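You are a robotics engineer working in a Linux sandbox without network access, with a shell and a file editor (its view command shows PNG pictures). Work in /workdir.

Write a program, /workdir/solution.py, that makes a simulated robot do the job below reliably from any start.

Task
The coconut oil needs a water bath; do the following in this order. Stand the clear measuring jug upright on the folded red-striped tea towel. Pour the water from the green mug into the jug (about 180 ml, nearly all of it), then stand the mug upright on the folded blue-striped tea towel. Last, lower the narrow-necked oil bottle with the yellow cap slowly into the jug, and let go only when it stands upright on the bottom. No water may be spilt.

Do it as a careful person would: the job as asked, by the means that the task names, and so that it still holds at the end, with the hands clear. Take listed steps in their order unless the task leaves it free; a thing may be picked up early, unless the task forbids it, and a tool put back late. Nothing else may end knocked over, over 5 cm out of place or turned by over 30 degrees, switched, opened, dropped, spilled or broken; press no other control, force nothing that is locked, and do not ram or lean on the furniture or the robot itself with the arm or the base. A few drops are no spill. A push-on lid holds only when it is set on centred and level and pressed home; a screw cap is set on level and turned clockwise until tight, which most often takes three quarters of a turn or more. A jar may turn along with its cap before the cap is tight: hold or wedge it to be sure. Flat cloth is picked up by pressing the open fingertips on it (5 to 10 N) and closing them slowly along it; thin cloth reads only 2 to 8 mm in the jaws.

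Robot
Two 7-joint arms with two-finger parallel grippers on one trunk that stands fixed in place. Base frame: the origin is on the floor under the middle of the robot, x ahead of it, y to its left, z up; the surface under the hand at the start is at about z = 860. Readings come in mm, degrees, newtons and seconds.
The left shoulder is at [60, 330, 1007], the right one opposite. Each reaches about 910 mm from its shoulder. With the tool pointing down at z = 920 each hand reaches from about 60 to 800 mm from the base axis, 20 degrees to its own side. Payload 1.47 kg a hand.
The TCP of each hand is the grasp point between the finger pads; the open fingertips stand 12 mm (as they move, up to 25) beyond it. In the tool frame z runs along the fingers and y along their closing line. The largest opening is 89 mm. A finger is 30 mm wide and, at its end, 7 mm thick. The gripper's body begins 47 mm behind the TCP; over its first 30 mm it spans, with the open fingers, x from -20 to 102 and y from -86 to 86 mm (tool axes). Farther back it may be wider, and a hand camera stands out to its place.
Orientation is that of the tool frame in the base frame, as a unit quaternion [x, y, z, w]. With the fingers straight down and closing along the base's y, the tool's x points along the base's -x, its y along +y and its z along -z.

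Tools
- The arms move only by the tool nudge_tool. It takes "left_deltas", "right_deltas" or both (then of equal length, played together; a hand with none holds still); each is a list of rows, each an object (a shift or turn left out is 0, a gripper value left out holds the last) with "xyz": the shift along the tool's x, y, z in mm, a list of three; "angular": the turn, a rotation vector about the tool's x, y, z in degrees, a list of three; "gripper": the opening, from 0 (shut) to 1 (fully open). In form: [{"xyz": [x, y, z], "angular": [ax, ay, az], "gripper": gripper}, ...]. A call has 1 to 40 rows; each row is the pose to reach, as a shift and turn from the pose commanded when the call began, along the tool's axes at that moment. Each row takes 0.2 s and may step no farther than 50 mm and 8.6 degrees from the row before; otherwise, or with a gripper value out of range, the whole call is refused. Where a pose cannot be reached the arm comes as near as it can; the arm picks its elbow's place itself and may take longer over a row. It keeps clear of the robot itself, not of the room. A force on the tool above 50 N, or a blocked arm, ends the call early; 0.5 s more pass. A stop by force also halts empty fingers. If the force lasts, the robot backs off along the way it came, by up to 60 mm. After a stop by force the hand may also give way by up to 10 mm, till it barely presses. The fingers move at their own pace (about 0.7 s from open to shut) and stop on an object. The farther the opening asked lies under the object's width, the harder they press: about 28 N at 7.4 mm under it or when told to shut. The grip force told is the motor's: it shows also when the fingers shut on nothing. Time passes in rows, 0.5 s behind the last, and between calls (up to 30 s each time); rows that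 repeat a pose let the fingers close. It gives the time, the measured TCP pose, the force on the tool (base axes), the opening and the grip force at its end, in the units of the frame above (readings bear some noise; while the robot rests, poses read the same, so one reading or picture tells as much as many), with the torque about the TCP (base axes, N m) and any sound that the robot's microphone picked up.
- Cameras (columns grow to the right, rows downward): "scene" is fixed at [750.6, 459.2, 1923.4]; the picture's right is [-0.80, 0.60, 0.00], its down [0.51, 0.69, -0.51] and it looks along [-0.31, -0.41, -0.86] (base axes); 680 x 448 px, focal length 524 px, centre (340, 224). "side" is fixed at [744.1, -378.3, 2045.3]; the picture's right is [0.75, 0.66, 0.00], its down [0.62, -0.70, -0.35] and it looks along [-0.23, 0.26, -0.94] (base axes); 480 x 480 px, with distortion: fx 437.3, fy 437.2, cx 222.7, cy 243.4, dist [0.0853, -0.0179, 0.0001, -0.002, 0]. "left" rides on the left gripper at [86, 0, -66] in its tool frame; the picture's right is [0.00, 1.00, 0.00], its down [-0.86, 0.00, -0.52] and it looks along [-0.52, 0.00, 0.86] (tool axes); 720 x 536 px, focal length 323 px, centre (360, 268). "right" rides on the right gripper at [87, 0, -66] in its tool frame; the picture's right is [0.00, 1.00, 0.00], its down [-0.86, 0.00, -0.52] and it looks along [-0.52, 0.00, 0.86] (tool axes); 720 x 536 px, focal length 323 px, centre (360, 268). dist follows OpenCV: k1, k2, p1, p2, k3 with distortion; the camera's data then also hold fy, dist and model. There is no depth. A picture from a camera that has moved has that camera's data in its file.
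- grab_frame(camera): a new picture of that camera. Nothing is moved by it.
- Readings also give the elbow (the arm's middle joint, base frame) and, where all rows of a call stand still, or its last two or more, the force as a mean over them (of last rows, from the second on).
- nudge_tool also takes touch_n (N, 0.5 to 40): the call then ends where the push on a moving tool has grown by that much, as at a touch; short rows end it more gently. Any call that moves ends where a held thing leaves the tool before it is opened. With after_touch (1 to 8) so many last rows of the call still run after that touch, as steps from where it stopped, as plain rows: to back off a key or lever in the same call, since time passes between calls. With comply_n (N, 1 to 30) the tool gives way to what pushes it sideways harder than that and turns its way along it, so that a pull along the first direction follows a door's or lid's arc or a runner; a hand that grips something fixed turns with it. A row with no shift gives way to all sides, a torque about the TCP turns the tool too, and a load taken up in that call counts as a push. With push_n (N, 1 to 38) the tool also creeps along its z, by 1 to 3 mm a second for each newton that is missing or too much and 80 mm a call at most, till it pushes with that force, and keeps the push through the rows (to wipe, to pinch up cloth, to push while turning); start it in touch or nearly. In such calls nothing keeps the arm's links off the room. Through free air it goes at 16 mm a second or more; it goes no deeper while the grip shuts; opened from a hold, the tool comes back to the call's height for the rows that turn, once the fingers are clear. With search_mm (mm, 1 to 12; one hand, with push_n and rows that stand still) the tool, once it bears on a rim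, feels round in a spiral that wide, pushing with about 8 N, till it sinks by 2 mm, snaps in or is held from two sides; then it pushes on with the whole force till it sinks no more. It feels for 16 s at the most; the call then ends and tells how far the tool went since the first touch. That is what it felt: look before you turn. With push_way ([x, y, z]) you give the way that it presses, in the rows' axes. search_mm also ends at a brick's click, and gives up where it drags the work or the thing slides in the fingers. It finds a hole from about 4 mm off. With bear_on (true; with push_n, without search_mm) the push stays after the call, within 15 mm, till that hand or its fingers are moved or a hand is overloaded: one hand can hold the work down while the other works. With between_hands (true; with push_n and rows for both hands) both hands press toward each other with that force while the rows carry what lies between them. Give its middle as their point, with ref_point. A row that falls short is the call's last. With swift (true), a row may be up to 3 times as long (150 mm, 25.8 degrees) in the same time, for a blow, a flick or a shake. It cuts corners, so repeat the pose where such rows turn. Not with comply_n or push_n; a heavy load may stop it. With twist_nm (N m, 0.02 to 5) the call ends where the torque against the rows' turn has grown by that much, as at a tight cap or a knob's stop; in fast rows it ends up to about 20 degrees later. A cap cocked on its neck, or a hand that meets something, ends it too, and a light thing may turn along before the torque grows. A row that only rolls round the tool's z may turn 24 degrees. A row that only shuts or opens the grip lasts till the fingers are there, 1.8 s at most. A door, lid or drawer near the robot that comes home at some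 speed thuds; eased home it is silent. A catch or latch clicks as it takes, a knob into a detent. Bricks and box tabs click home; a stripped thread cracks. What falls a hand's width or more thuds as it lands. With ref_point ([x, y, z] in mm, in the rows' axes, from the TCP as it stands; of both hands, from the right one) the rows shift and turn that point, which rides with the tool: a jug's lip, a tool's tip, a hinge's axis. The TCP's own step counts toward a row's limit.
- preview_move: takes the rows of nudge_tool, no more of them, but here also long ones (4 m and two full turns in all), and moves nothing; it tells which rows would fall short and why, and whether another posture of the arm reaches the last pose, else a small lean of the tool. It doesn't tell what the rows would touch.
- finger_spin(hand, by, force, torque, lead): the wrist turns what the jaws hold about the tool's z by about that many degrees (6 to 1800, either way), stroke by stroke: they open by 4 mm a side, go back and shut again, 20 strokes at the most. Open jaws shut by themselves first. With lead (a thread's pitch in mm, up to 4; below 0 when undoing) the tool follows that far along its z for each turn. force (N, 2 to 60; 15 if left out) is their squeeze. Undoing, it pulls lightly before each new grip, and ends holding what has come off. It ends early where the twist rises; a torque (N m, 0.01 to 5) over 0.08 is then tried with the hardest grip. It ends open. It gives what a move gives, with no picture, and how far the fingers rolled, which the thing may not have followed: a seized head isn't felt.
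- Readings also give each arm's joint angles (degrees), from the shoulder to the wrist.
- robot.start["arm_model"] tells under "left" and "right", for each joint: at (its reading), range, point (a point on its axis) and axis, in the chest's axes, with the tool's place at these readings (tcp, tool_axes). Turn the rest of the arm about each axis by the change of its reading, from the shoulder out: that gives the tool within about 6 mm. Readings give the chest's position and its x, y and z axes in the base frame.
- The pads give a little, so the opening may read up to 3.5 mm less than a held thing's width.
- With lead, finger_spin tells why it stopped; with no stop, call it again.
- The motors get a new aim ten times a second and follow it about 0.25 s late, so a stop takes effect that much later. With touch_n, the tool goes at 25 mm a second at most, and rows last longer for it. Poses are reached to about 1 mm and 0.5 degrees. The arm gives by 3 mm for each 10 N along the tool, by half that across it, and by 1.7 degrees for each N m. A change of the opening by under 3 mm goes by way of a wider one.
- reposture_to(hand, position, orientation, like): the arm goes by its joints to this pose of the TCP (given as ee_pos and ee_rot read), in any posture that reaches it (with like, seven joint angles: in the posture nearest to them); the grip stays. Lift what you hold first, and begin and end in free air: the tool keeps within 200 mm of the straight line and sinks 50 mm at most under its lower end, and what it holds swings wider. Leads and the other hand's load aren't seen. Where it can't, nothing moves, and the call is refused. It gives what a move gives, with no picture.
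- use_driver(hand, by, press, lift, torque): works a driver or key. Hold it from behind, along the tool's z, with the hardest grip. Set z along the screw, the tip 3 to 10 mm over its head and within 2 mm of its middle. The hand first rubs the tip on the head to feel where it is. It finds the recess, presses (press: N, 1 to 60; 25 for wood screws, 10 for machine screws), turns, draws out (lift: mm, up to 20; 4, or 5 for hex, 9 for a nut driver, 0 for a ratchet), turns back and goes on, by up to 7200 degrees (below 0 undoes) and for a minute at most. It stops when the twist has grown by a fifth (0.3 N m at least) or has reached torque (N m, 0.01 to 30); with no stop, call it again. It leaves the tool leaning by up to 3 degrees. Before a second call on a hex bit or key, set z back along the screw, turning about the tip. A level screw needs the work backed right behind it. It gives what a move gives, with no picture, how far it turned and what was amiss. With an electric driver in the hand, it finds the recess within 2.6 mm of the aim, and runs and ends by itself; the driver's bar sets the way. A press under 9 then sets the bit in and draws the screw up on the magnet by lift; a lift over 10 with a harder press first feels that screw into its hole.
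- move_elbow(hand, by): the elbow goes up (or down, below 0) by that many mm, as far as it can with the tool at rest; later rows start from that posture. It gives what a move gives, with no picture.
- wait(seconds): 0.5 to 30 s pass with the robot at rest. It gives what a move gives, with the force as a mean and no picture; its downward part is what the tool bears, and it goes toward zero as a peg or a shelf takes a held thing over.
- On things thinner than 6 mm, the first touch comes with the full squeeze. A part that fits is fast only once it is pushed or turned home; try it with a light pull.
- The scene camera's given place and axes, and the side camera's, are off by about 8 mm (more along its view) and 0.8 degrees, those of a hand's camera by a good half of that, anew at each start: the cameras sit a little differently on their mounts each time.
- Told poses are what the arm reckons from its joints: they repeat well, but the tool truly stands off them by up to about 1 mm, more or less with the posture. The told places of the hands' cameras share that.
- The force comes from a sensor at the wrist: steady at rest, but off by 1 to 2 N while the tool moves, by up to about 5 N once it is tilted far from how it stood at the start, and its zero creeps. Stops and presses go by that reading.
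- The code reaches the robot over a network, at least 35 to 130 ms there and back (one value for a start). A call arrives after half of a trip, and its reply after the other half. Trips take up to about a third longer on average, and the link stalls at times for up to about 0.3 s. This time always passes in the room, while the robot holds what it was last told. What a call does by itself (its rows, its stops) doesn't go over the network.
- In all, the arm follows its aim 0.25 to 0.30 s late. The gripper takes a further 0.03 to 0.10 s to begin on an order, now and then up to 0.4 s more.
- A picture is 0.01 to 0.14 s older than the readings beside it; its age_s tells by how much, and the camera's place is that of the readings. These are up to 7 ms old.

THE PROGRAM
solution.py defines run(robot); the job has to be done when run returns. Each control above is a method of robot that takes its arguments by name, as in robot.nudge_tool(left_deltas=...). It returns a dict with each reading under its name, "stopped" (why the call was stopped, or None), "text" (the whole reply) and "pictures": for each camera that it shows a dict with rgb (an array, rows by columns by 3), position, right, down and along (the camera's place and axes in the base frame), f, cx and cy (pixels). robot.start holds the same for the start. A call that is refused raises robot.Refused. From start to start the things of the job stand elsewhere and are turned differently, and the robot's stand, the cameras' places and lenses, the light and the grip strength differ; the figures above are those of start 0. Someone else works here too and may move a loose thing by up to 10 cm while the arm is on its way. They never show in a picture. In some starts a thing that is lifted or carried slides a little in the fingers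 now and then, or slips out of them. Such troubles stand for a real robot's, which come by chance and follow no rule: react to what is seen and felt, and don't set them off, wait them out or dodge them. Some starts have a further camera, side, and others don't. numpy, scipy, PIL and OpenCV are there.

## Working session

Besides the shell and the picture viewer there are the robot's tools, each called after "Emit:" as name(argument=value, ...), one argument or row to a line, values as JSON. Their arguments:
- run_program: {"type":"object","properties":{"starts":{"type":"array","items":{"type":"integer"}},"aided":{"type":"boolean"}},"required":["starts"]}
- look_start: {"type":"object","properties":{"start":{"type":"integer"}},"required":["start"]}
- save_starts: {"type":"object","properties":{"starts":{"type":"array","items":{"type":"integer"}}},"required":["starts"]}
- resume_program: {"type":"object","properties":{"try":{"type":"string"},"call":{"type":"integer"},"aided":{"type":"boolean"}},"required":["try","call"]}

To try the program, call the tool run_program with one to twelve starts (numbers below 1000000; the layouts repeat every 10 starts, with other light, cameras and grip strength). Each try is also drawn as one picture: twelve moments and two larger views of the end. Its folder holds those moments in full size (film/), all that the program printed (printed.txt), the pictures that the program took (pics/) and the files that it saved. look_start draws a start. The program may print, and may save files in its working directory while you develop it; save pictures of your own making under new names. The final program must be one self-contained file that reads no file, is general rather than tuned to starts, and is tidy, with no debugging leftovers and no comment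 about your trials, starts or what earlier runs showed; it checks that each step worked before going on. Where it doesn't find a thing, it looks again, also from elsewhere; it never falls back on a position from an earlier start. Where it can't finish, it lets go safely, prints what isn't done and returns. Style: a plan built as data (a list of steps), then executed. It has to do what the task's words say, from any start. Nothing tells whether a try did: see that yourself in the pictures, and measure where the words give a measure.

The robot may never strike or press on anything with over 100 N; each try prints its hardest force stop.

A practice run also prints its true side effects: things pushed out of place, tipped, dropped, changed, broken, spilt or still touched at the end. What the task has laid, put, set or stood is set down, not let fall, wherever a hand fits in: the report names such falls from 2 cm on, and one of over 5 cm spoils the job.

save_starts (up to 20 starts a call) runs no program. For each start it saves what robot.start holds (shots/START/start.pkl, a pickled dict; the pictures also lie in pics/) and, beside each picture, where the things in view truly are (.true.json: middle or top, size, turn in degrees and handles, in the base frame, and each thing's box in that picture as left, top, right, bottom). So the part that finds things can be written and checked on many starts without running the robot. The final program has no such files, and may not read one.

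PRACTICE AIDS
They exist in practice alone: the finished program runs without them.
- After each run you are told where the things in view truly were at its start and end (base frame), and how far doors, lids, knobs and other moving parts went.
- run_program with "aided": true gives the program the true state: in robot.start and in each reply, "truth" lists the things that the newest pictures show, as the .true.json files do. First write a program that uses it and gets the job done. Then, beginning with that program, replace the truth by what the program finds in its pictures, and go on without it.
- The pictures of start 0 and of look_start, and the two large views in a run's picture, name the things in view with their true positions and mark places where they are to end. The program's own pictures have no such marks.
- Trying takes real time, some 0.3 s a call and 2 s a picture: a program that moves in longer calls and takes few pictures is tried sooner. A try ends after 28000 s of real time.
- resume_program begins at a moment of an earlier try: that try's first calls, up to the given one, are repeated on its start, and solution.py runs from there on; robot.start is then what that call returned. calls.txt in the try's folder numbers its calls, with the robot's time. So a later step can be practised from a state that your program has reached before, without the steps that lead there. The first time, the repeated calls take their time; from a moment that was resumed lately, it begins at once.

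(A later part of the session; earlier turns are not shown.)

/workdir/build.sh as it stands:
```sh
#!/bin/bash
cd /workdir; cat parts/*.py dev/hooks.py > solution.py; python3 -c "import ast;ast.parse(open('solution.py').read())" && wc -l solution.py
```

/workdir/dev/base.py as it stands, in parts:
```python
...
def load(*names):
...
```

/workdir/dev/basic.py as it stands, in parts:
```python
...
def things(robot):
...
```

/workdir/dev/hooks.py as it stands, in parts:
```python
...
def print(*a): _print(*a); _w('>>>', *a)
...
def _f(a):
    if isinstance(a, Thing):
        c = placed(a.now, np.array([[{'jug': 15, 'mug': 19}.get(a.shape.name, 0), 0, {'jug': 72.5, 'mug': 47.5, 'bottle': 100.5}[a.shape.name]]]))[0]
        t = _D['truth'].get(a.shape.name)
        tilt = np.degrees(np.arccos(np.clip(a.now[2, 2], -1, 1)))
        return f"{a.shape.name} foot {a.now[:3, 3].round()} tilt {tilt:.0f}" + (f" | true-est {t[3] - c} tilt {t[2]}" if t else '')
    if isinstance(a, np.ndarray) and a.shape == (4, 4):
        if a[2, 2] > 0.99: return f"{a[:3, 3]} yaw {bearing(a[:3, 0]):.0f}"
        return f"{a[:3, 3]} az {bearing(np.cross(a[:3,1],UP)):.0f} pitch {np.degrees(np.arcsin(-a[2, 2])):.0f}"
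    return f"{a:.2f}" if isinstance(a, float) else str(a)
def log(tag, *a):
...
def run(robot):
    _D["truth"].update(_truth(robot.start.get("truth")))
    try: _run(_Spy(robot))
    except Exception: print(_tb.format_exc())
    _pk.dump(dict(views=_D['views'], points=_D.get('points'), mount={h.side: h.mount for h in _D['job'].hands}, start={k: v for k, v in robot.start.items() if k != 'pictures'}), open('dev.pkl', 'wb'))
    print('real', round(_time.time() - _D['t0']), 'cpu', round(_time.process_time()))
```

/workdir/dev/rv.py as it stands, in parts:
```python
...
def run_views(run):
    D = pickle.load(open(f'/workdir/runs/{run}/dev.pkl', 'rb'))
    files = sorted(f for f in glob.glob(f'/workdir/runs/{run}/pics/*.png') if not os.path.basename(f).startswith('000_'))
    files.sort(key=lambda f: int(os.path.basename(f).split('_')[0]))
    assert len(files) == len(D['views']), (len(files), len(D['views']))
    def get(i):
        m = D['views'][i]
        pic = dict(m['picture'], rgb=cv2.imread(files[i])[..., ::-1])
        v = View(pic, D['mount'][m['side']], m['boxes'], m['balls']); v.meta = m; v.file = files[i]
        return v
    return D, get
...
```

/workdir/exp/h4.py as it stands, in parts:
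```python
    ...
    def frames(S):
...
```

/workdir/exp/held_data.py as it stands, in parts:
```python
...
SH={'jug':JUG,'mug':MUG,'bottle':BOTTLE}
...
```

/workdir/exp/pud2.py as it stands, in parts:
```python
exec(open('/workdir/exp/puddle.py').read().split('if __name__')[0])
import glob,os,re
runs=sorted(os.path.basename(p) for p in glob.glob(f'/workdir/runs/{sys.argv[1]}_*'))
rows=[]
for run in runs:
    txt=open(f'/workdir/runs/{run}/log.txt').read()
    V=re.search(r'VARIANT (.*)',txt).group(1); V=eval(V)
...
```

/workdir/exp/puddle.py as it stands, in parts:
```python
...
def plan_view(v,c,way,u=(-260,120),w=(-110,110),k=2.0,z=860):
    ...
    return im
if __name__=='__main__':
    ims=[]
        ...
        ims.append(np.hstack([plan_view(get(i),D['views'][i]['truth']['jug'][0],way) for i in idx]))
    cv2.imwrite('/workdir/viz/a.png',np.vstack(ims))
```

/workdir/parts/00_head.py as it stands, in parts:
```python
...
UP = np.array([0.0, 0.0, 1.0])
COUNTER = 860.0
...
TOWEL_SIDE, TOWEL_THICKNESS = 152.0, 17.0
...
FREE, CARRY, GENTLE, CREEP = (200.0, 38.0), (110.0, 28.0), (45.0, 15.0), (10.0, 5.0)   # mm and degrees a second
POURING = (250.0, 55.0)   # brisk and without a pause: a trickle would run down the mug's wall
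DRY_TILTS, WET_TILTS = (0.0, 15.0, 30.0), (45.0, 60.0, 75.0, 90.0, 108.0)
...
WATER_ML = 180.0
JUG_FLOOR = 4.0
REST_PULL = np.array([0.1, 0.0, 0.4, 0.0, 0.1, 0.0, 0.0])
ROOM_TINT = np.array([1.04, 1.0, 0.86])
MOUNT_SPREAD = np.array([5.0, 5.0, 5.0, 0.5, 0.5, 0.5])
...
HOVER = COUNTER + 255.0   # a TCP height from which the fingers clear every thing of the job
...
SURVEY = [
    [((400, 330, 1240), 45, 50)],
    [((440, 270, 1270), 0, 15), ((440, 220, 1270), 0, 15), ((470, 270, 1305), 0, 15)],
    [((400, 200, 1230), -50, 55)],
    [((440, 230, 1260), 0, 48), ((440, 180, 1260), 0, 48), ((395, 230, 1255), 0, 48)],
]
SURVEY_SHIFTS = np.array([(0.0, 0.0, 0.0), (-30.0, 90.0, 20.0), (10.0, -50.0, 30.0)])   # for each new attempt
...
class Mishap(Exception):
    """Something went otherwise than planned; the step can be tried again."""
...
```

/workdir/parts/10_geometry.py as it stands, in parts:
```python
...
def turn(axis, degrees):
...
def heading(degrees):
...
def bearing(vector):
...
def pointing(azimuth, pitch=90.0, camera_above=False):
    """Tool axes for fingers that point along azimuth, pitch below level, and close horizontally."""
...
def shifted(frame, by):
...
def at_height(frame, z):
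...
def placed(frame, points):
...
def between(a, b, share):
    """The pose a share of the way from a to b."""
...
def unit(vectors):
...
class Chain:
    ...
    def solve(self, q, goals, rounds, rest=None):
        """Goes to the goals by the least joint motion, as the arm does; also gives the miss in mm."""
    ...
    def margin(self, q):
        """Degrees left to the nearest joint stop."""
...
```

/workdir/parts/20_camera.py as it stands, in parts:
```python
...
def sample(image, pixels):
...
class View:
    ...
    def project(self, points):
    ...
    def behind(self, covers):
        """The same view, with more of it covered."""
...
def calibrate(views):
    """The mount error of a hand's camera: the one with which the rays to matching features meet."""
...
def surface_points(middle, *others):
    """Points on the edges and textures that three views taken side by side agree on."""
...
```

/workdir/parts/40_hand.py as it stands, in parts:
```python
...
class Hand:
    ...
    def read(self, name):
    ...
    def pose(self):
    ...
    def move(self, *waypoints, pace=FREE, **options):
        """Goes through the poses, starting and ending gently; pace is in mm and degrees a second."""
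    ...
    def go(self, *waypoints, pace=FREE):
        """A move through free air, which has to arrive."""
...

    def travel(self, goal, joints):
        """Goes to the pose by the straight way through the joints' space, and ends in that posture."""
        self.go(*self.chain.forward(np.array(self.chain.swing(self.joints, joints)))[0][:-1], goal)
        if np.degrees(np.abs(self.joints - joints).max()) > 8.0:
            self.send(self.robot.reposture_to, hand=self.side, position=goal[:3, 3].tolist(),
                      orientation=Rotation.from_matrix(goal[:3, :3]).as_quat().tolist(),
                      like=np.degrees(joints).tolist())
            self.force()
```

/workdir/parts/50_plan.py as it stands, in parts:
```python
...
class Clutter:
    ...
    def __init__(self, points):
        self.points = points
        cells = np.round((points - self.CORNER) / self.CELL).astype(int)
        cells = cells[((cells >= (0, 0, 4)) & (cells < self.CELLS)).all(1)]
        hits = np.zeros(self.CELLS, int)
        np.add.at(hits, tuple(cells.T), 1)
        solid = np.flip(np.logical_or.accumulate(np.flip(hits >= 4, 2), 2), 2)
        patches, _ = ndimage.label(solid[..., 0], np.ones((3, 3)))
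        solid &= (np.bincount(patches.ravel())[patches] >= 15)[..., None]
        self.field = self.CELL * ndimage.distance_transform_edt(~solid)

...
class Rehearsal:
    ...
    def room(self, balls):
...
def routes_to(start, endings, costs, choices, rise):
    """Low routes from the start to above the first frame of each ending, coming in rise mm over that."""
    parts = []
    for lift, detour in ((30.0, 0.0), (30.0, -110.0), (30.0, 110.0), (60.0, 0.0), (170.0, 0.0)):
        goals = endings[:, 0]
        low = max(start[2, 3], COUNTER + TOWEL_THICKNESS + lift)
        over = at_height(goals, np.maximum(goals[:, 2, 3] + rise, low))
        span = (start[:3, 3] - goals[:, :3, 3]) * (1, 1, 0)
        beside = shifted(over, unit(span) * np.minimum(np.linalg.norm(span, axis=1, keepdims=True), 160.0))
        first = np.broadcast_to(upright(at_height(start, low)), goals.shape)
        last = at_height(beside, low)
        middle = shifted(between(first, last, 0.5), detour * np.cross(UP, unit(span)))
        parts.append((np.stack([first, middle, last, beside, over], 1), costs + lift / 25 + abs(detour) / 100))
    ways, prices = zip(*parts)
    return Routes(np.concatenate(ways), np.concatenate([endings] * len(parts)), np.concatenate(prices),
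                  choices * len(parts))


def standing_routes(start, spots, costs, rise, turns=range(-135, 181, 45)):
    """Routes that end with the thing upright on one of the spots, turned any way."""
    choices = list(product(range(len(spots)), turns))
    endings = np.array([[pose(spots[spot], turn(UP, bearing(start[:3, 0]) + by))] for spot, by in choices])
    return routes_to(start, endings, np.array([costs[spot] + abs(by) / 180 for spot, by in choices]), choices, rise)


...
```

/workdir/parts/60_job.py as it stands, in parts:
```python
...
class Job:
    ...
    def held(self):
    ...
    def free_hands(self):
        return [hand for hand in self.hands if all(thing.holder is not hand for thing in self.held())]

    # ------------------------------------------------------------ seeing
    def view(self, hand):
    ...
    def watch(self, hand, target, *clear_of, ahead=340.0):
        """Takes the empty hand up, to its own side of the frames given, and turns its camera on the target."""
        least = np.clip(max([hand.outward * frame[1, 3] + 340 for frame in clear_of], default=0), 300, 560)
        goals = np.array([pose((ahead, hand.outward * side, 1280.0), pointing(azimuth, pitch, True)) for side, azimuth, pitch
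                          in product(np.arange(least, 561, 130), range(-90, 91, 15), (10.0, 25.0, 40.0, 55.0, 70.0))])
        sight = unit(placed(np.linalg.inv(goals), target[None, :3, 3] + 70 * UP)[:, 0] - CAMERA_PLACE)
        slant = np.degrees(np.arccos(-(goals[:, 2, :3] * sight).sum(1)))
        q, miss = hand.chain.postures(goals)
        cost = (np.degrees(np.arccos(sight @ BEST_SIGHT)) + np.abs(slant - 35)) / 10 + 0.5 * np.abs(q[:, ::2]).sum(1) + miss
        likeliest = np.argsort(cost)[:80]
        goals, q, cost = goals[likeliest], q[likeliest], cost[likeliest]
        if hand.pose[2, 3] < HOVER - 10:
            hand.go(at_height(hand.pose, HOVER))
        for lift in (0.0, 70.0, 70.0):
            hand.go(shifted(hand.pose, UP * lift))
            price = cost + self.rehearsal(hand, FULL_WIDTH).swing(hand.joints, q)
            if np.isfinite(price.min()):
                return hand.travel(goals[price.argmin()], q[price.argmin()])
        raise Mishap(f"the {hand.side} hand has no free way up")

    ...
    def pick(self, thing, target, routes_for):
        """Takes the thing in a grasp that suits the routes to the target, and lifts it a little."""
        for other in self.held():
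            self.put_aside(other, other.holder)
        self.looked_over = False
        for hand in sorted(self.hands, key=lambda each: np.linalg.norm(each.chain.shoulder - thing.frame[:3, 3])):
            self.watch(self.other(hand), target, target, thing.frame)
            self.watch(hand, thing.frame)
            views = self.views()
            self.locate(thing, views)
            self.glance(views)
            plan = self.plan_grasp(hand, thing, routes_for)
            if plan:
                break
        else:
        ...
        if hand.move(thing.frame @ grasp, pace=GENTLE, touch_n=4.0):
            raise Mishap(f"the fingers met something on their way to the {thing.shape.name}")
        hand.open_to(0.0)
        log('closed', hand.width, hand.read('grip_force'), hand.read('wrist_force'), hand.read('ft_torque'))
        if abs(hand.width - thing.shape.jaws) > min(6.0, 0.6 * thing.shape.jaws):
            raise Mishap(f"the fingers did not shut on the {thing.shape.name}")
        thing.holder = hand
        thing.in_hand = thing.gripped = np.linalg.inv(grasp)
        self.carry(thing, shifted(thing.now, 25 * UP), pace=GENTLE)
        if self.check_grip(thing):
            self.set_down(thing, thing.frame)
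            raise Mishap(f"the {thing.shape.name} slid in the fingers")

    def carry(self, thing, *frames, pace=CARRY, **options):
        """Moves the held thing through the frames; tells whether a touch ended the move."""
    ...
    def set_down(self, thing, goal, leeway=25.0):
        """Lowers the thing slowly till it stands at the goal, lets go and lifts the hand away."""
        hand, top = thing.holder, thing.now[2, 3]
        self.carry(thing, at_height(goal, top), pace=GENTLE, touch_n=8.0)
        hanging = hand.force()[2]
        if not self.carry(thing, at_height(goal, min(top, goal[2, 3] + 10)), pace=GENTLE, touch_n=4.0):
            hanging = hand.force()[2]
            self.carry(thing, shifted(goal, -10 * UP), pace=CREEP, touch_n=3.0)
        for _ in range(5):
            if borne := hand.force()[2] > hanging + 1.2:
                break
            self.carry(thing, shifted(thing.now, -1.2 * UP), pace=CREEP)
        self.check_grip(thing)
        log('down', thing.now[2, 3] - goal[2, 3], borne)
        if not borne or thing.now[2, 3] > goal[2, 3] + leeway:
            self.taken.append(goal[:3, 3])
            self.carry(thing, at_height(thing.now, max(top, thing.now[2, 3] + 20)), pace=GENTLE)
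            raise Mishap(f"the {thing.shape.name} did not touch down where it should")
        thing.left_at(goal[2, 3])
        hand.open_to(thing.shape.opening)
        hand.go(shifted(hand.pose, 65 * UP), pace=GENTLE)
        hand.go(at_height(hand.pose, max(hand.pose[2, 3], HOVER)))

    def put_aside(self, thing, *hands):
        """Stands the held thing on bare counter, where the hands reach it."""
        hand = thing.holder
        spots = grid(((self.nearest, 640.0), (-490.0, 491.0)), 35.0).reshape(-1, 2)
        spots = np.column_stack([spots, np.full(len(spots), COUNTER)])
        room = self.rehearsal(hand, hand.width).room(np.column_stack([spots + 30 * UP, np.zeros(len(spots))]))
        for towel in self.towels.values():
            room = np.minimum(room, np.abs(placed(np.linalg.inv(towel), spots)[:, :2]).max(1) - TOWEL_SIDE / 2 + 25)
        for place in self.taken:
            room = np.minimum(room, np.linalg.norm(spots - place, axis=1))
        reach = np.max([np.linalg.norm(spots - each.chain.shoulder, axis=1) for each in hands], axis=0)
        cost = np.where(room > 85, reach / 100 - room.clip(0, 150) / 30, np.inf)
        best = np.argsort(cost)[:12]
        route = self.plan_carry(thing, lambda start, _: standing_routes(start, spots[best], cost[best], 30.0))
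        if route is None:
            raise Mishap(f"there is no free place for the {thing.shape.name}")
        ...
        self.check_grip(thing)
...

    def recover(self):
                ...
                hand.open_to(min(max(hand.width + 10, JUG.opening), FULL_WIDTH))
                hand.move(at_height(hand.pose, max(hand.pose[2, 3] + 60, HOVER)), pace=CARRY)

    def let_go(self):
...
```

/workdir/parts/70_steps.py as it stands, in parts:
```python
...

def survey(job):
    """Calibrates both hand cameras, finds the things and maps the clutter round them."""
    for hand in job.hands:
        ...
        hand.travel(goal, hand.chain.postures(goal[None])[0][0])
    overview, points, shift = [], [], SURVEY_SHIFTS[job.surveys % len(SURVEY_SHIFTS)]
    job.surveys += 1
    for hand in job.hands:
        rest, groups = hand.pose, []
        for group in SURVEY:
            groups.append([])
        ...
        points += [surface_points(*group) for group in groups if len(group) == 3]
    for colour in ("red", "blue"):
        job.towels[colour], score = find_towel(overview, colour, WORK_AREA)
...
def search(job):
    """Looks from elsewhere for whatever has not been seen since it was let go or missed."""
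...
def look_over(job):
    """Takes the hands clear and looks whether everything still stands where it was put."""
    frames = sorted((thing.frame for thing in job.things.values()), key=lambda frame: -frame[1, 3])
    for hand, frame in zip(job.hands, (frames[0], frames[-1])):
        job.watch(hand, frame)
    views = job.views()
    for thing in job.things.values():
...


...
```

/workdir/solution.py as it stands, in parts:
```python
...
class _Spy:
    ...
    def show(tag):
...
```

```bash
cd /workdir && cat > /tmp/sub.py <<'E'
def sub(path, old, new):
    path='/workdir/parts/'+path if not path.startswith('/') else path
    s=open(path).read(); assert s.count(old)==1,(path,old,s.count(old)); open(path,'w').write(s.replace(old,new))
E
python3 - <<'E'
exec(open('/tmp/sub.py').read())
sub('50_plan.py','self.field = self.CELL * ndimage.distance_transform_edt(~solid)','self.field = (self.CELL * ndimage.distance_transform_edt(~solid)).astype(np.float32)')
sub('00_head.py','JUG_FLOOR = 4.0\n','JUG_FLOOR = 4.0\nCARRY_LEVEL = COUNTER + TOWEL_THICKNESS + 30.0   # of a carried thing\'s foot, where nothing is in its way\n')
sub('50_plan.py','''    for lift, detour in ((30.0, 0.0), (30.0, -110.0), (30.0, 110.0), (60.0, 0.0), (170.0, 0.0)):
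        goals = endings[:, 0]
        low = max(start[2, 3], COUNTER + TOWEL_THICKNESS + lift)
''','''    for lift, detour in ((0.0, 0.0), (0.0, -110.0), (0.0, 110.0), (30.0, 0.0), (140.0, 0.0)):
        goals = endings[:, 0]
        low = max(start[2, 3], CARRY_LEVEL + lift)
''')
sub('50_plan.py','''    """Routes that end with the thing upright on one of the spots, turned any way."""
    choices = list(product(range(len(spots)), turns))
    endings = np.array([[pose(spots[spot], turn(UP, bearing(start[:3, 0]) + by))] for spot, by in choices])
''','''    """Routes that end with the thing upright on one of the spots, turned any way, and the hand rising from it."""
    choices = list(product(range(len(spots)), turns))
    endings = np.array([pose([spots[spot], spots[spot] + 160 * UP], turn(UP, bearing(start[:3, 0]) + by))
                        for spot, by in choices])
''')
sub('60_job.py','''        return [hand for hand in self.hands if all(thing.holder is not hand for thing in self.held())]
''','''        """The hands that hold nothing; the one that reaches farthest across comes first."""
        free = [hand for hand in self.hands if all(thing.holder is not hand for thing in self.held())]
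        return sorted(free, key=lambda hand: hand.outward * hand.pose[1, 3])
''')
sub('60_job.py','''        if hand.pose[2, 3] < HOVER - 10:
            hand.go(at_height(hand.pose, HOVER))
        for lift in (0.0, 70.0, 70.0):
            hand.go(shifted(hand.pose, UP * lift))
            price''','''        for lift in (0.0, 70.0, 140.0):
            hand.rise(HOVER + lift)
            price''')
sub('40_hand.py','''    def travel(self, goal, joints):''','''    def rise(self, height, pace=FREE):
        """Goes up to that height, if it is lower, and draws in toward the shoulder where its reach ends."""
        if self.pose[2, 3] < height - 10:
            inward = unit((self.chain.shoulder - self.pose[:3, 3]) * (1, 1, 0))
            goals = shifted(at_height(self.pose, height), inward * np.arange(0.0, 150.0, 25.0)[:, None])
            q, miss = self.chain.solve(np.tile(self.joints, (len(goals), 1)), goals, 20)
            self.move(goals[np.argmax((miss < 1.0) & (self.chain.margin(q) > 4.0))], pace=pace)

    def travel(self, goal, joints):''')
sub('60_job.py','''        hand.go(shifted(hand.pose, 65 * UP), pace=GENTLE)
        hand.go(at_height(hand.pose, max(hand.pose[2, 3], HOVER)))
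''','''        hand.move(shifted(hand.pose, 65 * UP), pace=GENTLE)
        hand.rise(HOVER)
''')
sub('60_job.py','''                hand.move(at_height(hand.pose, max(hand.pose[2, 3] + 60, HOVER)), pace=CARRY)
''','''                hand.move(shifted(hand.pose, 60 * UP), pace=GENTLE)
                hand.rise(HOVER, pace=CARRY)
''')
sub('60_job.py','''        for hand in sorted(self.hands, key=lambda each: np.linalg.norm(each.chain.shoulder - thing.frame[:3, 3])):
''','''        middle = between(thing.frame, target, 0.3)[:3, 3]
        for hand in sorted(self.hands, key=lambda each: np.linalg.norm(each.chain.shoulder - middle)):
''')
sub('60_job.py','''"""Takes the thing in a grasp that suits the routes to the target, and lifts it a little."""''','''"""Takes the thing in a grasp that suits the routes to the target, lifts it and sees that it has come along."""''')
sub('60_job.py','self.carry(thing, shifted(thing.now, 25 * UP), pace=GENTLE)','self.carry(thing, at_height(thing.now, CARRY_LEVEL), pace=GENTLE)')
sub('60_job.py','reach / 100 - room.clip(0, 150) / 30','((reach - 450).clip(0) / 90) ** 2 - room.clip(0, 150) / 30')
sub('70_steps.py','''    frames = sorted((thing.frame for thing in job.things.values()), key=lambda frame: -frame[1, 3])
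    for hand, frame in zip(job.hands, (frames[0], frames[-1])):
        job.watch(hand, frame)
''','''    for hand in job.free_hands():
        job.watch(hand, max((thing.frame for thing in job.things.values()), key=lambda frame: hand.outward * frame[1, 3]))
''')
sub('70_steps.py','''def survey(job):
''','''def scan(job, hand, shift):
    """Calibrates the hand's camera on a round of pictures; gives some of them, and points on what they show."""
    rest, groups = hand.pose, []
    for group in SURVEY:
        groups.append([])
        for place, azimuth, pitch in group:
            hand.go(pose((place + shift) * (1, hand.outward, 1), pointing(hand.outward * azimuth, pitch, True)))
            groups[-1].append(job.view(hand))
    hand.go(rest)
    hand.mount, matches = calibrate(sum(groups, []))
    log('mount', hand.mount, matches)
    if matches < 150:
        raise Mishap(f"the {hand.side} camera could not be calibrated")
    return [group[0] for group in groups], [surface_points(*group) for group in groups if len(group) == 3]


def survey(job):
''')
s=open('/workdir/parts/70_steps.py').read()
a=s.index("    overview, points, shift = [], []"); b=s.index('    for colour in ("red", "blue"):')
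s=s[:a]+'''    job.surveys += 1
    scans = [scan(job, hand, SURVEY_SHIFTS[(job.surveys - 1) % len(SURVEY_SHIFTS)]) for hand in job.hands]
    overview, points = (sum(part, []) for part in zip(*scans))
'''+s[b:]
open('/workdir/parts/70_steps.py','w').write(s)
sub('/workdir/dev/hooks.py',"np.arcsin(-a[2, 2])","np.arcsin(np.clip(-a[2, 2], -1, 1))")
sub('/workdir/dev/hooks.py',"'cpu', round(_time.process_time()))","'cpu', round(_time.process_time()), 'MB', __import__('resource').getrusage(0).ru_maxrss // 1024)")
E
./build.sh; python3 - <<'E'
import pickle,numpy as np
D=pickle.load(open('/workdir/runs/015_start10/dev.pkl','rb'))
print(D['start']['arm_model']['right']['range'])
E
grep -n "stretched" runs/015_start17/log.txt | head -2; grep -n "^17[5-8] " runs/015_start17/calls.txt
```

```text
1518 solution.py
[[-175.0, 175.0], [-116.0, 118.0], [-175.0, 175.0], [-3.0, 181.0], [-175.0, 175.0], [-95.0, 178.0], [-175.0, 175.0]]
143:   NOTE #176 right hand out of reach, approached as far as the arm can row 3 (row 3: the arm is stretched; short by 20.0 mm and 0.0 degrees)
145:   NOTE #178 right hand out of reach, approached as far as the arm can row 2 (row 2: the arm is stretched; short by 15.0 mm and 0.0 degrees)
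175:175 303.0 s nudge_tool
176:176 304.4 s nudge_tool
177:177 305.2 s nudge_tool
178:178 306.6 s nudge_tool
```

```bash
cd /workdir && sed -i 's/(self.chain.margin(q) > 4.0))\], pace=pace)/(self.chain.margin(q) > 12.0))], pace=pace)/' parts/40_hand.py && ./build.sh && cat > exp/pud3.py <<'E'
exec(open('/workdir/exp/puddle.py').read().split('if __name__')[0])
import glob,os,re
runs=sorted(os.path.basename(p) for p in glob.glob(f'/workdir/runs/{sys.argv[1]}_*'))
ims=[]
for run in runs:
    txt=open(f'/workdir/runs/{run}/log.txt').read()
    if 'poured' not in txt or not os.path.exists(f'/workdir/runs/{run}/dev.pkl'): continue
    D,get=run_views(run); V=D['views']
    pre=txt[:txt.index(' poured ')]
    way=float(re.findall(r'carry \S+ \(\S+, (\d+), ',pre)[-1]); n=int(re.search(r'v(\d+)\] poured',txt).group(1))
    c=V[n]['things']['jug'][0][:3,3]
    P=np.array([np.r_[c[:2],860]+u*heading(way)+w*heading(way+90.) for u in range(-230,-69,20) for w in (-40,0,40)])
    def merit(i):
        v=get(i); hulls=[placed(F,SH[k].hull) for k,(F,h) in V[i]['things'].items()]
        ahead=((P-v.origin)@v.axes[:,2]>0)
        return (sample(v.behind(hulls).clear,v.project(P))*ahead).mean()**3/np.linalg.norm(v.origin-P.mean(0))
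    best=sorted(range(n+1,len(V)),key=merit)[-1]
    im=plan_view(get(best),c,way,u=(-270,60),w=(-95,95),k=1.5)
    cv2.putText(im,f'{run} v{best} '+re.search(r'poured \[\D*(\d+)',txt.replace('float64','')).group(1)+' ml',(5,18),0,.55,(0,255,255),1)
    ims.append(im)
while len(ims)%3: ims.append(0*ims[0])
cv2.imwrite('/workdir/viz/a.png',np.vstack([np.hstack(ims[i:i+3]) for i in range(0,len(ims),3)]))
E
python3 exp/pud3.py 015
```

```text
1518 solution.py
```

View /workdir/viz/a.png

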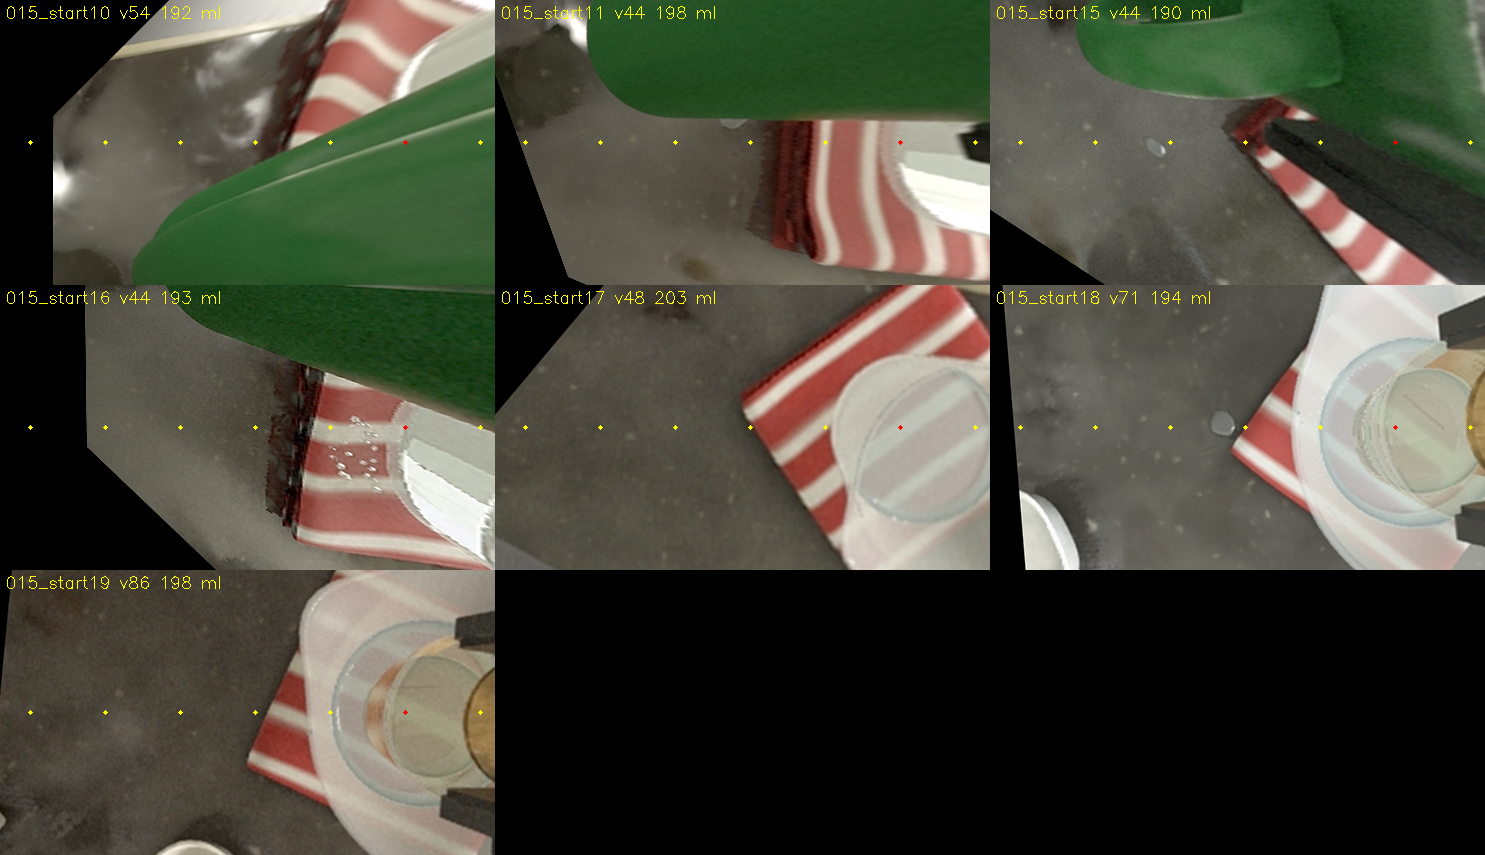

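```bash
cd /workdir && f=$(ls -d runs/014_* | head -1); awk '/VARIANT/{c++} c' $f/solution.py | head -60; grep -h "VARIANT\|took" runs/014_*/log.txt | cut -c1-150
```

```text
VARIANTS = eval(open('/workdir/exp/variants.txt').read())
def _exp(robot):
    global POUR_INSIDE
    V = VARIANTS[_ticket() % len(VARIANTS)]; print('VARIANT', V)
    POUR_INSIDE = V['inside']
    D = _pk.load(open('/workdir/runs/013_start3/dev.pkl', 'rb')); m = D['views'][16]
    job = Job(robot)
    job.towels = dict(m['towels']); job.clutter = Clutter(D['points']); job.nearest = 424.0
    for sh in (JUG, MUG, BOTTLE):
        job.things[sh] = x = Thing(sh, m['things'][sh.name][0]); x.evidence = handle_belief(x.frame, 3.0)
    real_view = Job.view
    Job.locate = lambda *a, **k: 0.0; Job.check_grip = lambda *a, **k: 0.0; Job.locate_towel = lambda *a: False
    Job.view = lambda *a: None
    for hand in job.hands:
        goal = pose((400.0, hand.outward * 380, 1290.0), pointing(0.0, 60.0, True))
        hand.travel(goal, hand.chain.postures(goal[None])[0][0])
    stand_on_towel(job, JUG, 'red')
    mug, jug = job.things[MUG], job.things[JUG]
    way, _, choice = bring_over(job, mug, jug, lambda start, in_hand: pouring_routes(start, in_hand, jug.frame))
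    hand = mug.holder
    tilts = (0., 15., V['start'], 45., 60., 75., 90., V.get('end', 108.))
    frames = pouring_frames(jug.frame, *choice[:2], V.get('clear', choice[2]), tilts)
    job.carry(mug, frames[0], pace=GENTLE); real_view(job, hand)
    log('at', mug, choice)
    full = hand.force(1.5)
    job.carry(mug, *frames[1:3]); t0 = _D['t']
    job.carry(mug, *frames[3:], pace=(400.0, V['rate']), **({'swift': True} if V['rate'] > 42 else {})); log('took', _D['t'] - t0)
    hand.force(2.5); real_view(job, hand); log('tipped', mug)
    job.carry(mug, *frames[-2::-1])
    print('poured', (hand.force(1.5) - full)[2] / 0.00981)
    job.carry(mug, *way[:2:-1])
    job.carry(mug, shifted(mug.now, (0, -130, 0)))
    left = job.other(hand)
    goal = pose(jug.frame[:3, 3] + (-60, 10, 330), pointing(-75.0, 55.0, True))
    left.travel(goal, left.chain.postures(goal[None])[0][0]); real_view(job, left)
    left.go(shifted(left.pose, (0, -70, 0))); real_view(job, left)
_run = _exp
>>> VARIANT {'rate': 60, 'inside': 50, 'start': 30.0}
[134s #58 v1] took 2.60 
>>> VARIANT {'rate': 60, 'inside': 50, 'start': 30.0}
[129s #56 v1] took 2.60 
>>> VARIANT {'rate': 32, 'inside': 38, 'start': 38.0}
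[135s #62 v1] took 3.40 
>>> VARIANT {'rate': 42, 'inside': 56, 'start': 30.0}
[134s #58 v1] took 3.20 
>>> VARIANT {'rate': 85, 'inside': 38, 'start': 30.0}
[128s #54 v1] took 2.30 
>>> VARIANT {'rate': 42, 'inside': 38, 'start': 30.0}
[134s #58 v1] took 3.30 
>>> VARIANT {'rate': 42, 'inside': 56, 'start': 30.0}
>>> VARIANT {'rate': 85, 'inside': 38, 'start': 30.0}
[136s #60 v1] took 2.40 
>>> VARIANT {'rate': 32, 'inside': 38, 'start': 38.0}
[134s #58 v1] took 3.50 
>>> VARIANT {'rate': 60, 'inside': 38, 'start': 30.0}
[128s #56 v1] took 2.60 
>>> VARIANT {'rate': 42, 'inside': 38, 'start': 30.0}
[139s #62 v1] took 3.40 
>>> VARIANT {'rate': 60, 'inside': 38, 'start': 30.0}
[129s #56 v1] took 2.60 
```

```bash
cd /workdir && sed -i 's/^POURING = (250.0, 55.0)/POURING = (320.0, 70.0)/' parts/00_head.py && ./build.sh && cat > exp/sum.sh <<'E'
#!/bin/bash
# events of a batch
for d in /workdir/runs/$1_*; do echo "== $(basename $d)"; grep " grip \|TRUTH\|>>>\|poured\|NOTE\|STOP\|Error\|File" $d/log.txt | grep -v "touch$" | sed 's/np.float64//g; s/ \+/ /g; s/foot //; s/true-est/te/' | python3 -c "
import sys,re
last=0
for l in sys.stdin:
    if ' grip ' in l:
        m=re.search(r'\(\(([\d.e-]+)\), \(([\d.e-]+)\)\)',l); d,a=float(m[1]),float(m[2])
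        t=re.search(r'te \[(.*?)\]',l); te=[abs(float(x)) for x in t[1].split()] if t else [0]
        if d-last>5.5 or max(te)>6: print(l[:m.start()],round(d,1),round(a,1))
        last=d
    elif 'All is done' not in l: print(l[:135].rstrip())
"; done
E
chmod +x exp/sum.sh
```

```text
1518 solution.py
```

Emit:
run_program(
  starts=[10,21,12,13,14,25,26,27,28,29],
  aided=true,
)

```text
start 10: the program ran to its end; ended at 365 s after 220 calls; force stops 0; side effects: none; picture: runs/018_start10/film.png
truly, at the start (base frame, mm): measuring jug middle [462.0, 93.0, 932.0], turned 162.0 degrees; folded tea towel middle [390.0, -186.0, 868.0], turned -29.0 degrees; mug middle [536.0, -550.0, 907.0], turned -74.0 degrees; folded tea towel middle [513.0, 342.0, 868.0], turned 121.0 degrees; oil bottle middle [730.0, -147.0, 960.0], turned -86.0 degrees; jug top [476.0, 89.0, 864.0], turned 162.0 degrees
truly, at the end (base frame, mm): measuring jug middle [375.0, -182.0, 949.0], turned 164.0 degrees; folded tea towel middle [391.0, -187.0, 868.0], turned -29.0 degrees; mug middle [525.0, 332.0, 924.0], turned -36.0 degrees; folded tea towel middle [513.0, 342.0, 868.0], turned 121.0 degrees; oil bottle middle [390.0, -186.0, 981.0], turned -86.0 degrees; jug top [389.0, -186.0, 881.0], turned 164.0 degrees; oil bottle cap middle [390.0, -186.0, 1076.0], turned -86.0 degrees
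truly, parts that move: beater turns from 0 (shut) to 360 (open) degrees: -0 at the start, -0 to -0 on the way, -0 at the end; grinder speed dial turns from 0 (shut) to 120 (open) degrees: 0 at the start, 0 to 0 on the way, 0 at the end; drive coupler turns from 0 (shut) to 360 (open) degrees: 0 at the start, 0 to 0 on the way, 0 at the end
All is done.
real 1529 cpu 31 MB 392

start 21: the program ran to its end; ended at 375 s after 225 calls; force stops 0; side effects: none; picture: runs/018_start21/film.png
truly, at the start (base frame, mm): measuring jug middle [591.0, 88.0, 932.0], turned -91.0 degrees; folded tea towel middle [460.0, -182.0, 868.0], turned 94.0 degrees; mug middle [408.0, -505.0, 907.0], turned 140.0 degrees; folded tea towel middle [549.0, 308.0, 868.0], turned 151.0 degrees; oil bottle middle [659.0, -60.0, 960.0], turned -13.0 degrees; jug top [591.0, 103.0, 864.0], turned -91.0 degrees; oil bottle cap middle [659.0, -60.0, 1055.0], turned -13.0 degrees
truly, at the end (base frame, mm): measuring jug middle [455.0, -196.0, 949.0], turned -93.0 degrees; folded tea towel middle [460.0, -183.0, 868.0], turned 94.0 degrees; mug middle [527.0, 299.0, 924.0], turned -151.0 degrees; folded tea towel middle [549.0, 308.0, 868.0], turned 151.0 degrees; oil bottle middle [454.0, -180.0, 981.0], turned -13.0 degrees; jug top [455.0, -181.0, 881.0], turned -93.0 degrees; oil bottle cap middle [454.0, -180.0, 1076.0], turned -13.0 degrees
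truly, parts that move: beater turns from 0 (shut) to 360 (open) degrees: -0 at the start, -0 to -0 on the way, -0 at the end; grinder speed dial turns from 0 (shut) to 120 (open) degrees: 0 at the start, 0 to 0 on the way, 0 at the end
All is done.
real 1545 cpu 32 MB 386

start 12: the program ran to its end; ended at 384 s after 230 calls; force stops 0; side effects: none; picture: runs/018_start12/film.png
truly, at the start (base frame, mm): measuring jug middle [429.0, 136.0, 932.0], turned 88.0 degrees; folded tea towel middle [425.0, -177.0, 868.0], turned 179.0 degrees; mug middle [439.0, -470.0, 907.0], turned 109.0 degrees; folded tea towel middle [498.0, 428.0, 868.0], turned -39.0 degrees; oil bottle middle [730.0, -97.0, 960.0], turned -86.0 degrees; jug top [428.0, 121.0, 864.0], turned 88.0 degrees; oil bottle cap middle [730.0, -97.0, 1055.0], turned -86.0 degrees; tea cup middle [737.0, -212.0, 1068.0], turned -176.0 degrees; small dip bowl middle [625.0, -136.0, 879.0], turned -84.0 degrees
truly, at the end (base frame, mm): measuring jug middle [424.0, -159.0, 949.0], turned 89.0 degrees; folded tea towel middle [426.0, -178.0, 868.0], turned 179.0 degrees; mug middle [514.0, 413.0, 924.0], turned -40.0 degrees; folded tea towel middle [498.0, 428.0, 868.0], turned -39.0 degrees; oil bottle middle [423.0, -175.0, 981.0], turned -86.0 degrees; jug top [424.0, -174.0, 881.0], turned 89.0 degrees; oil bottle cap middle [423.0, -175.0, 1076.0], turned -86.0 degrees
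truly, parts that move: beater turns from 0 (shut) to 360 (open) degrees: -0 at the start, -0 to -0 on the way, -0 at the end; grinder speed dial turns from 0 (shut) to 120 (open) degrees: 0 at the start, 0 to 0 on the way, 0 at the end
All is done.
real 1588 cpu 29 MB 390

start 13: the program ran to its end; ended at 372 s after 228 calls; force stops 0; side effects: none; picture: runs/018_start13/film.png
truly, at the start (base frame, mm): measuring jug middle [456.0, 135.0, 932.0], turned 166.0 degrees; folded tea towel middle [445.0, -191.0, 868.0], turned -20.0 degrees; mug middle [399.0, -518.0, 907.0], turned -115.0 degrees; folded tea towel middle [493.0, 360.0, 868.0], turned -13.0 degrees; oil bottle middle [730.0, -97.0, 960.0], turned -86.0 degrees; jug top [470.0, 132.0, 864.0], turned 166.0 degrees; oil bottle cap middle [730.0, -97.0, 1055.0], turned -86.0 degrees; tea cup middle [737.0, -212.0, 1068.0], turned -176.0 degrees; small dip bowl middle [625.0, -136.0, 879.0], turned -84.0 degrees
truly, at the end (base frame, mm): measuring jug middle [430.0, -184.0, 949.0], turned 166.0 degrees; folded tea towel middle [445.0, -192.0, 868.0], turned -20.0 degrees; mug middle [510.0, 359.0, 924.0], turned -15.0 degrees; folded tea towel middle [493.0, 360.0, 868.0], turned -13.0 degrees; oil bottle middle [443.0, -187.0, 981.0], turned -116.0 degrees; jug top [444.0, -188.0, 881.0], turned 166.0 degrees; oil bottle cap middle [443.0, -187.0, 1076.0], turned -116.0 degrees
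truly, parts that move: beater turns from 0 (shut) to 360 (open) degrees: -0 at the start, -0 to -0 on the way, -0 at the end
All is done.
real 1604 cpu 30 MB 386

start 14: the program ran to its end; ended at 374 s after 230 calls; force stops 0; side effects: none; picture: runs/018_start14/film.png
truly, at the start (base frame, mm): measuring jug middle [455.0, 134.0, 932.0], turned -166.0 degrees; folded tea towel middle [381.0, -67.0, 868.0], turned 77.0 degrees; mug middle [369.0, -459.0, 907.0], turned -133.0 degrees; folded tea towel middle [480.0, 357.0, 868.0], turned 144.0 degrees; oil bottle middle [564.0, -25.0, 960.0], turned -40.0 degrees; jug top [469.0, 138.0, 864.0], turned -166.0 degrees; oil bottle cap middle [564.0, -25.0, 1055.0], turned -40.0 degrees
truly, at the end (base frame, mm): measuring jug middle [367.0, -72.0, 949.0], turned -166.0 degrees; folded tea towel middle [381.0, -68.0, 868.0], turned 77.0 degrees; mug middle [499.0, 352.0, 924.0], turned -15.0 degrees; folded tea towel middle [480.0, 357.0, 868.0], turned 144.0 degrees; oil bottle middle [382.0, -70.0, 981.0], turned -40.0 degrees; jug top [381.0, -69.0, 881.0], turned -166.0 degrees; oil bottle cap middle [382.0, -70.0, 1076.0], turned -40.0 degrees
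truly, parts that move: beater turns from 0 (shut) to 360 (open) degrees: -0 at the start, -0 to -0 on the way, -0 at the end
All is done.
real 1611 cpu 30 MB 380

start 25: the program ran to its end; ended at 382 s after 233 calls; force stops 0; side effects: none; picture: runs/018_start25/film.png
truly, at the start (base frame, mm): measuring jug middle [385.0, 155.0, 932.0], turned 119.0 degrees; folded tea towel middle [433.0, -137.0, 868.0], turned 93.0 degrees; mug middle [533.0, -583.0, 907.0], turned -47.0 degrees; folded tea towel middle [439.0, 421.0, 868.0], turned 95.0 degrees; oil bottle middle [730.0, -97.0, 960.0], turned -86.0 degrees; jug top [392.0, 142.0, 864.0], turned 119.0 degrees; oil bottle cap middle [730.0, -97.0, 1055.0], turned -86.0 degrees; tea cup middle [737.0, -212.0, 1068.0], turned -176.0 degrees
truly, at the end (base frame, mm): measuring jug middle [427.0, -124.0, 949.0], turned 119.0 degrees; folded tea towel middle [433.0, -137.0, 868.0], turned 93.0 degrees; mug middle [456.0, 391.0, 924.0], turned -24.0 degrees; folded tea towel middle [439.0, 421.0, 868.0], turned 95.0 degrees; oil bottle middle [431.0, -135.0, 981.0], turned -86.0 degrees; jug top [434.0, -137.0, 881.0], turned 119.0 degrees; oil bottle cap middle [431.0, -135.0, 1076.0], turned -86.0 degrees
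truly, parts that move: beater turns from 0 (shut) to 360 (open) degrees: -0 at the start, -0 to -0 on the way, -0 at the end; grinder speed dial turns from 0 (shut) to 120 (open) degrees: 0 at the start, 0 to 0 on the way, 0 at the end
All is done.
real 1709 cpu 31 MB 387

start 26: the program ran to its end; ended at 447 s after 272 calls; force stops 0; side effects: none; picture: runs/018_start26/film.png
truly, at the start (base frame, mm): measuring jug middle [483.0, 80.0, 932.0], turned 160.0 degrees; folded tea towel middle [429.0, -170.0, 868.0], turned 23.0 degrees; mug middle [388.0, -476.0, 907.0], turned 55.0 degrees; folded tea towel middle [499.0, 366.0, 868.0], turned -93.0 degrees; oil bottle middle [730.0, -97.0, 960.0], turned -86.0 degrees; jug top [497.0, 75.0, 864.0], turned 160.0 degrees
truly, at the end (base frame, mm): measuring jug middle [415.0, -163.0, 949.0], turned 159.0 degrees; folded tea towel middle [429.0, -171.0, 868.0], turned 23.0 degrees; mug middle [513.0, 342.0, 924.0], turned -15.0 degrees; folded tea towel middle [499.0, 366.0, 868.0], turned -92.0 degrees; oil bottle middle [428.0, -167.0, 981.0], turned -116.0 degrees; jug top [428.0, -168.0, 881.0], turned 159.0 degrees; oil bottle cap middle [428.0, -167.0, 1076.0], turned -116.0 degrees
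truly, parts that move: beater turns from 0 (shut) to 360 (open) degrees: -0 at the start, -0 to -0 on the way, -0 at the end; grinder speed dial turns from 0 (shut) to 120 (open) degrees: 0 at the start, 0 to 0 on the way, 0 at the end
pour the mug's water into the jug: the mug slid in the fingers
All is done.
real 1708 cpu 35 MB 393

start 27: the program ran to its end; ended at 375 s after 221 calls; force stops 0; side effects: none; picture: runs/018_start27/film.png
truly, at the start (base frame, mm): measuring jug middle [430.0, 103.0, 932.0], turned 127.0 degrees; folded tea towel middle [398.0, -182.0, 868.0], turned 45.0 degrees; mug middle [505.0, -500.0, 907.0], turned -104.0 degrees; folded tea towel middle [426.0, 333.0, 868.0], turned 175.0 degrees; oil bottle middle [730.0, -147.0, 960.0], turned -86.0 degrees; jug top [439.0, 91.0, 864.0], turned 127.0 degrees; oil bottle cap middle [730.0, -147.0, 1055.0], turned -86.0 degrees; tea cup middle [737.0, -262.0, 1068.0], turned -176.0 degrees; small dip bowl middle [625.0, -186.0, 879.0], turned -84.0 degrees
truly, at the end (base frame, mm): measuring jug middle [389.0, -168.0, 949.0], turned 127.0 degrees; folded tea towel middle [398.0, -183.0, 868.0], turned 45.0 degrees; mug middle [442.0, 333.0, 924.0], turned -7.0 degrees; folded tea towel middle [427.0, 333.0, 868.0], turned 175.0 degrees; oil bottle middle [397.0, -179.0, 981.0], turned -86.0 degrees; jug top [398.0, -179.0, 881.0], turned 127.0 degrees; oil bottle cap middle [397.0, -179.0, 1076.0], turned -86.0 degrees
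truly, parts that move: beater turns from 0 (shut) to 360 (open) degrees: -0 at the start, -0 to -0 on the way, -0 at the end; grinder speed dial turns from 0 (shut) to 120 (open) degrees: 0 at the start, 0 to 0 on the way, 0 at the end
All is done.
real 1610 cpu 28 MB 390

start 28: the program ran to its end; ended at 374 s after 223 calls; force stops 0; side effects: none; picture: runs/018_start28/film.png
truly, at the start (base frame, mm): measuring jug middle [369.0, 124.0, 932.0], turned 104.0 degrees; folded tea towel middle [370.0, -127.0, 868.0], turned 33.0 degrees; mug middle [361.0, -503.0, 907.0], turned -144.0 degrees; folded tea towel middle [419.0, 373.0, 868.0], turned 128.0 degrees; oil bottle middle [730.0, -97.0, 960.0], turned -86.0 degrees; jug top [373.0, 110.0, 864.0], turned 104.0 degrees; oil bottle cap middle [730.0, -97.0, 1055.0], turned -86.0 degrees; tea cup middle [737.0, -212.0, 1068.0], turned -176.0 degrees
truly, at the end (base frame, mm): measuring jug middle [370.0, -111.0, 949.0], turned 103.0 degrees; folded tea towel middle [369.0, -128.0, 868.0], turned 33.0 degrees; mug middle [435.0, 366.0, 924.0], turned -19.0 degrees; folded tea towel middle [419.0, 373.0, 868.0], turned 128.0 degrees; oil bottle middle [373.0, -126.0, 981.0], turned -86.0 degrees; jug top [373.0, -125.0, 881.0], turned 103.0 degrees; oil bottle cap middle [373.0, -126.0, 1076.0], turned -86.0 degrees
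truly, parts that move: grinder speed dial turns from 0 (shut) to 120 (open) degrees: 0 at the start, 0 to 0 on the way, 0 at the end
All is done.
real 1722 cpu 30 MB 385

start 29: the program ran to its end; ended at 386 s after 229 calls; force stops 0; side effects: none; picture: runs/018_start29/film.png
truly, at the start (base frame, mm): measuring jug middle [421.0, 171.0, 932.0], turned 99.0 degrees; folded tea towel middle [446.0, -94.0, 868.0], turned -156.0 degrees; mug middle [503.0, -416.0, 907.0], turned -22.0 degrees; folded tea towel middle [500.0, 401.0, 868.0], turned -136.0 degrees; oil bottle middle [602.0, 40.0, 960.0], turned 21.0 degrees; jug top [423.0, 157.0, 864.0], turned 99.0 degrees; oil bottle cap middle [602.0, 40.0, 1055.0], turned 21.0 degrees; tea cup middle [737.0, -162.0, 1068.0], turned -176.0 degrees; small dip bowl middle [625.0, -86.0, 879.0], turned -84.0 degrees
truly, at the end (base frame, mm): measuring jug middle [442.0, -82.0, 949.0], turned 98.0 degrees; folded tea towel middle [446.0, -95.0, 868.0], turned -156.0 degrees; mug middle [514.0, 387.0, 924.0], turned -40.0 degrees; folded tea towel middle [500.0, 401.0, 868.0], turned -137.0 degrees; oil bottle middle [444.0, -97.0, 981.0], turned 21.0 degrees; jug top [444.0, -96.0, 881.0], turned 98.0 degrees; oil bottle cap middle [444.0, -97.0, 1076.0], turned 21.0 degrees
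truly, parts that move: grinder speed dial turns from 0 (shut) to 120 (open) degrees: 0 at the start, 0 to 0 on the way, 0 at the end
All is done.
real 1536 cpu 30 MB 386
```

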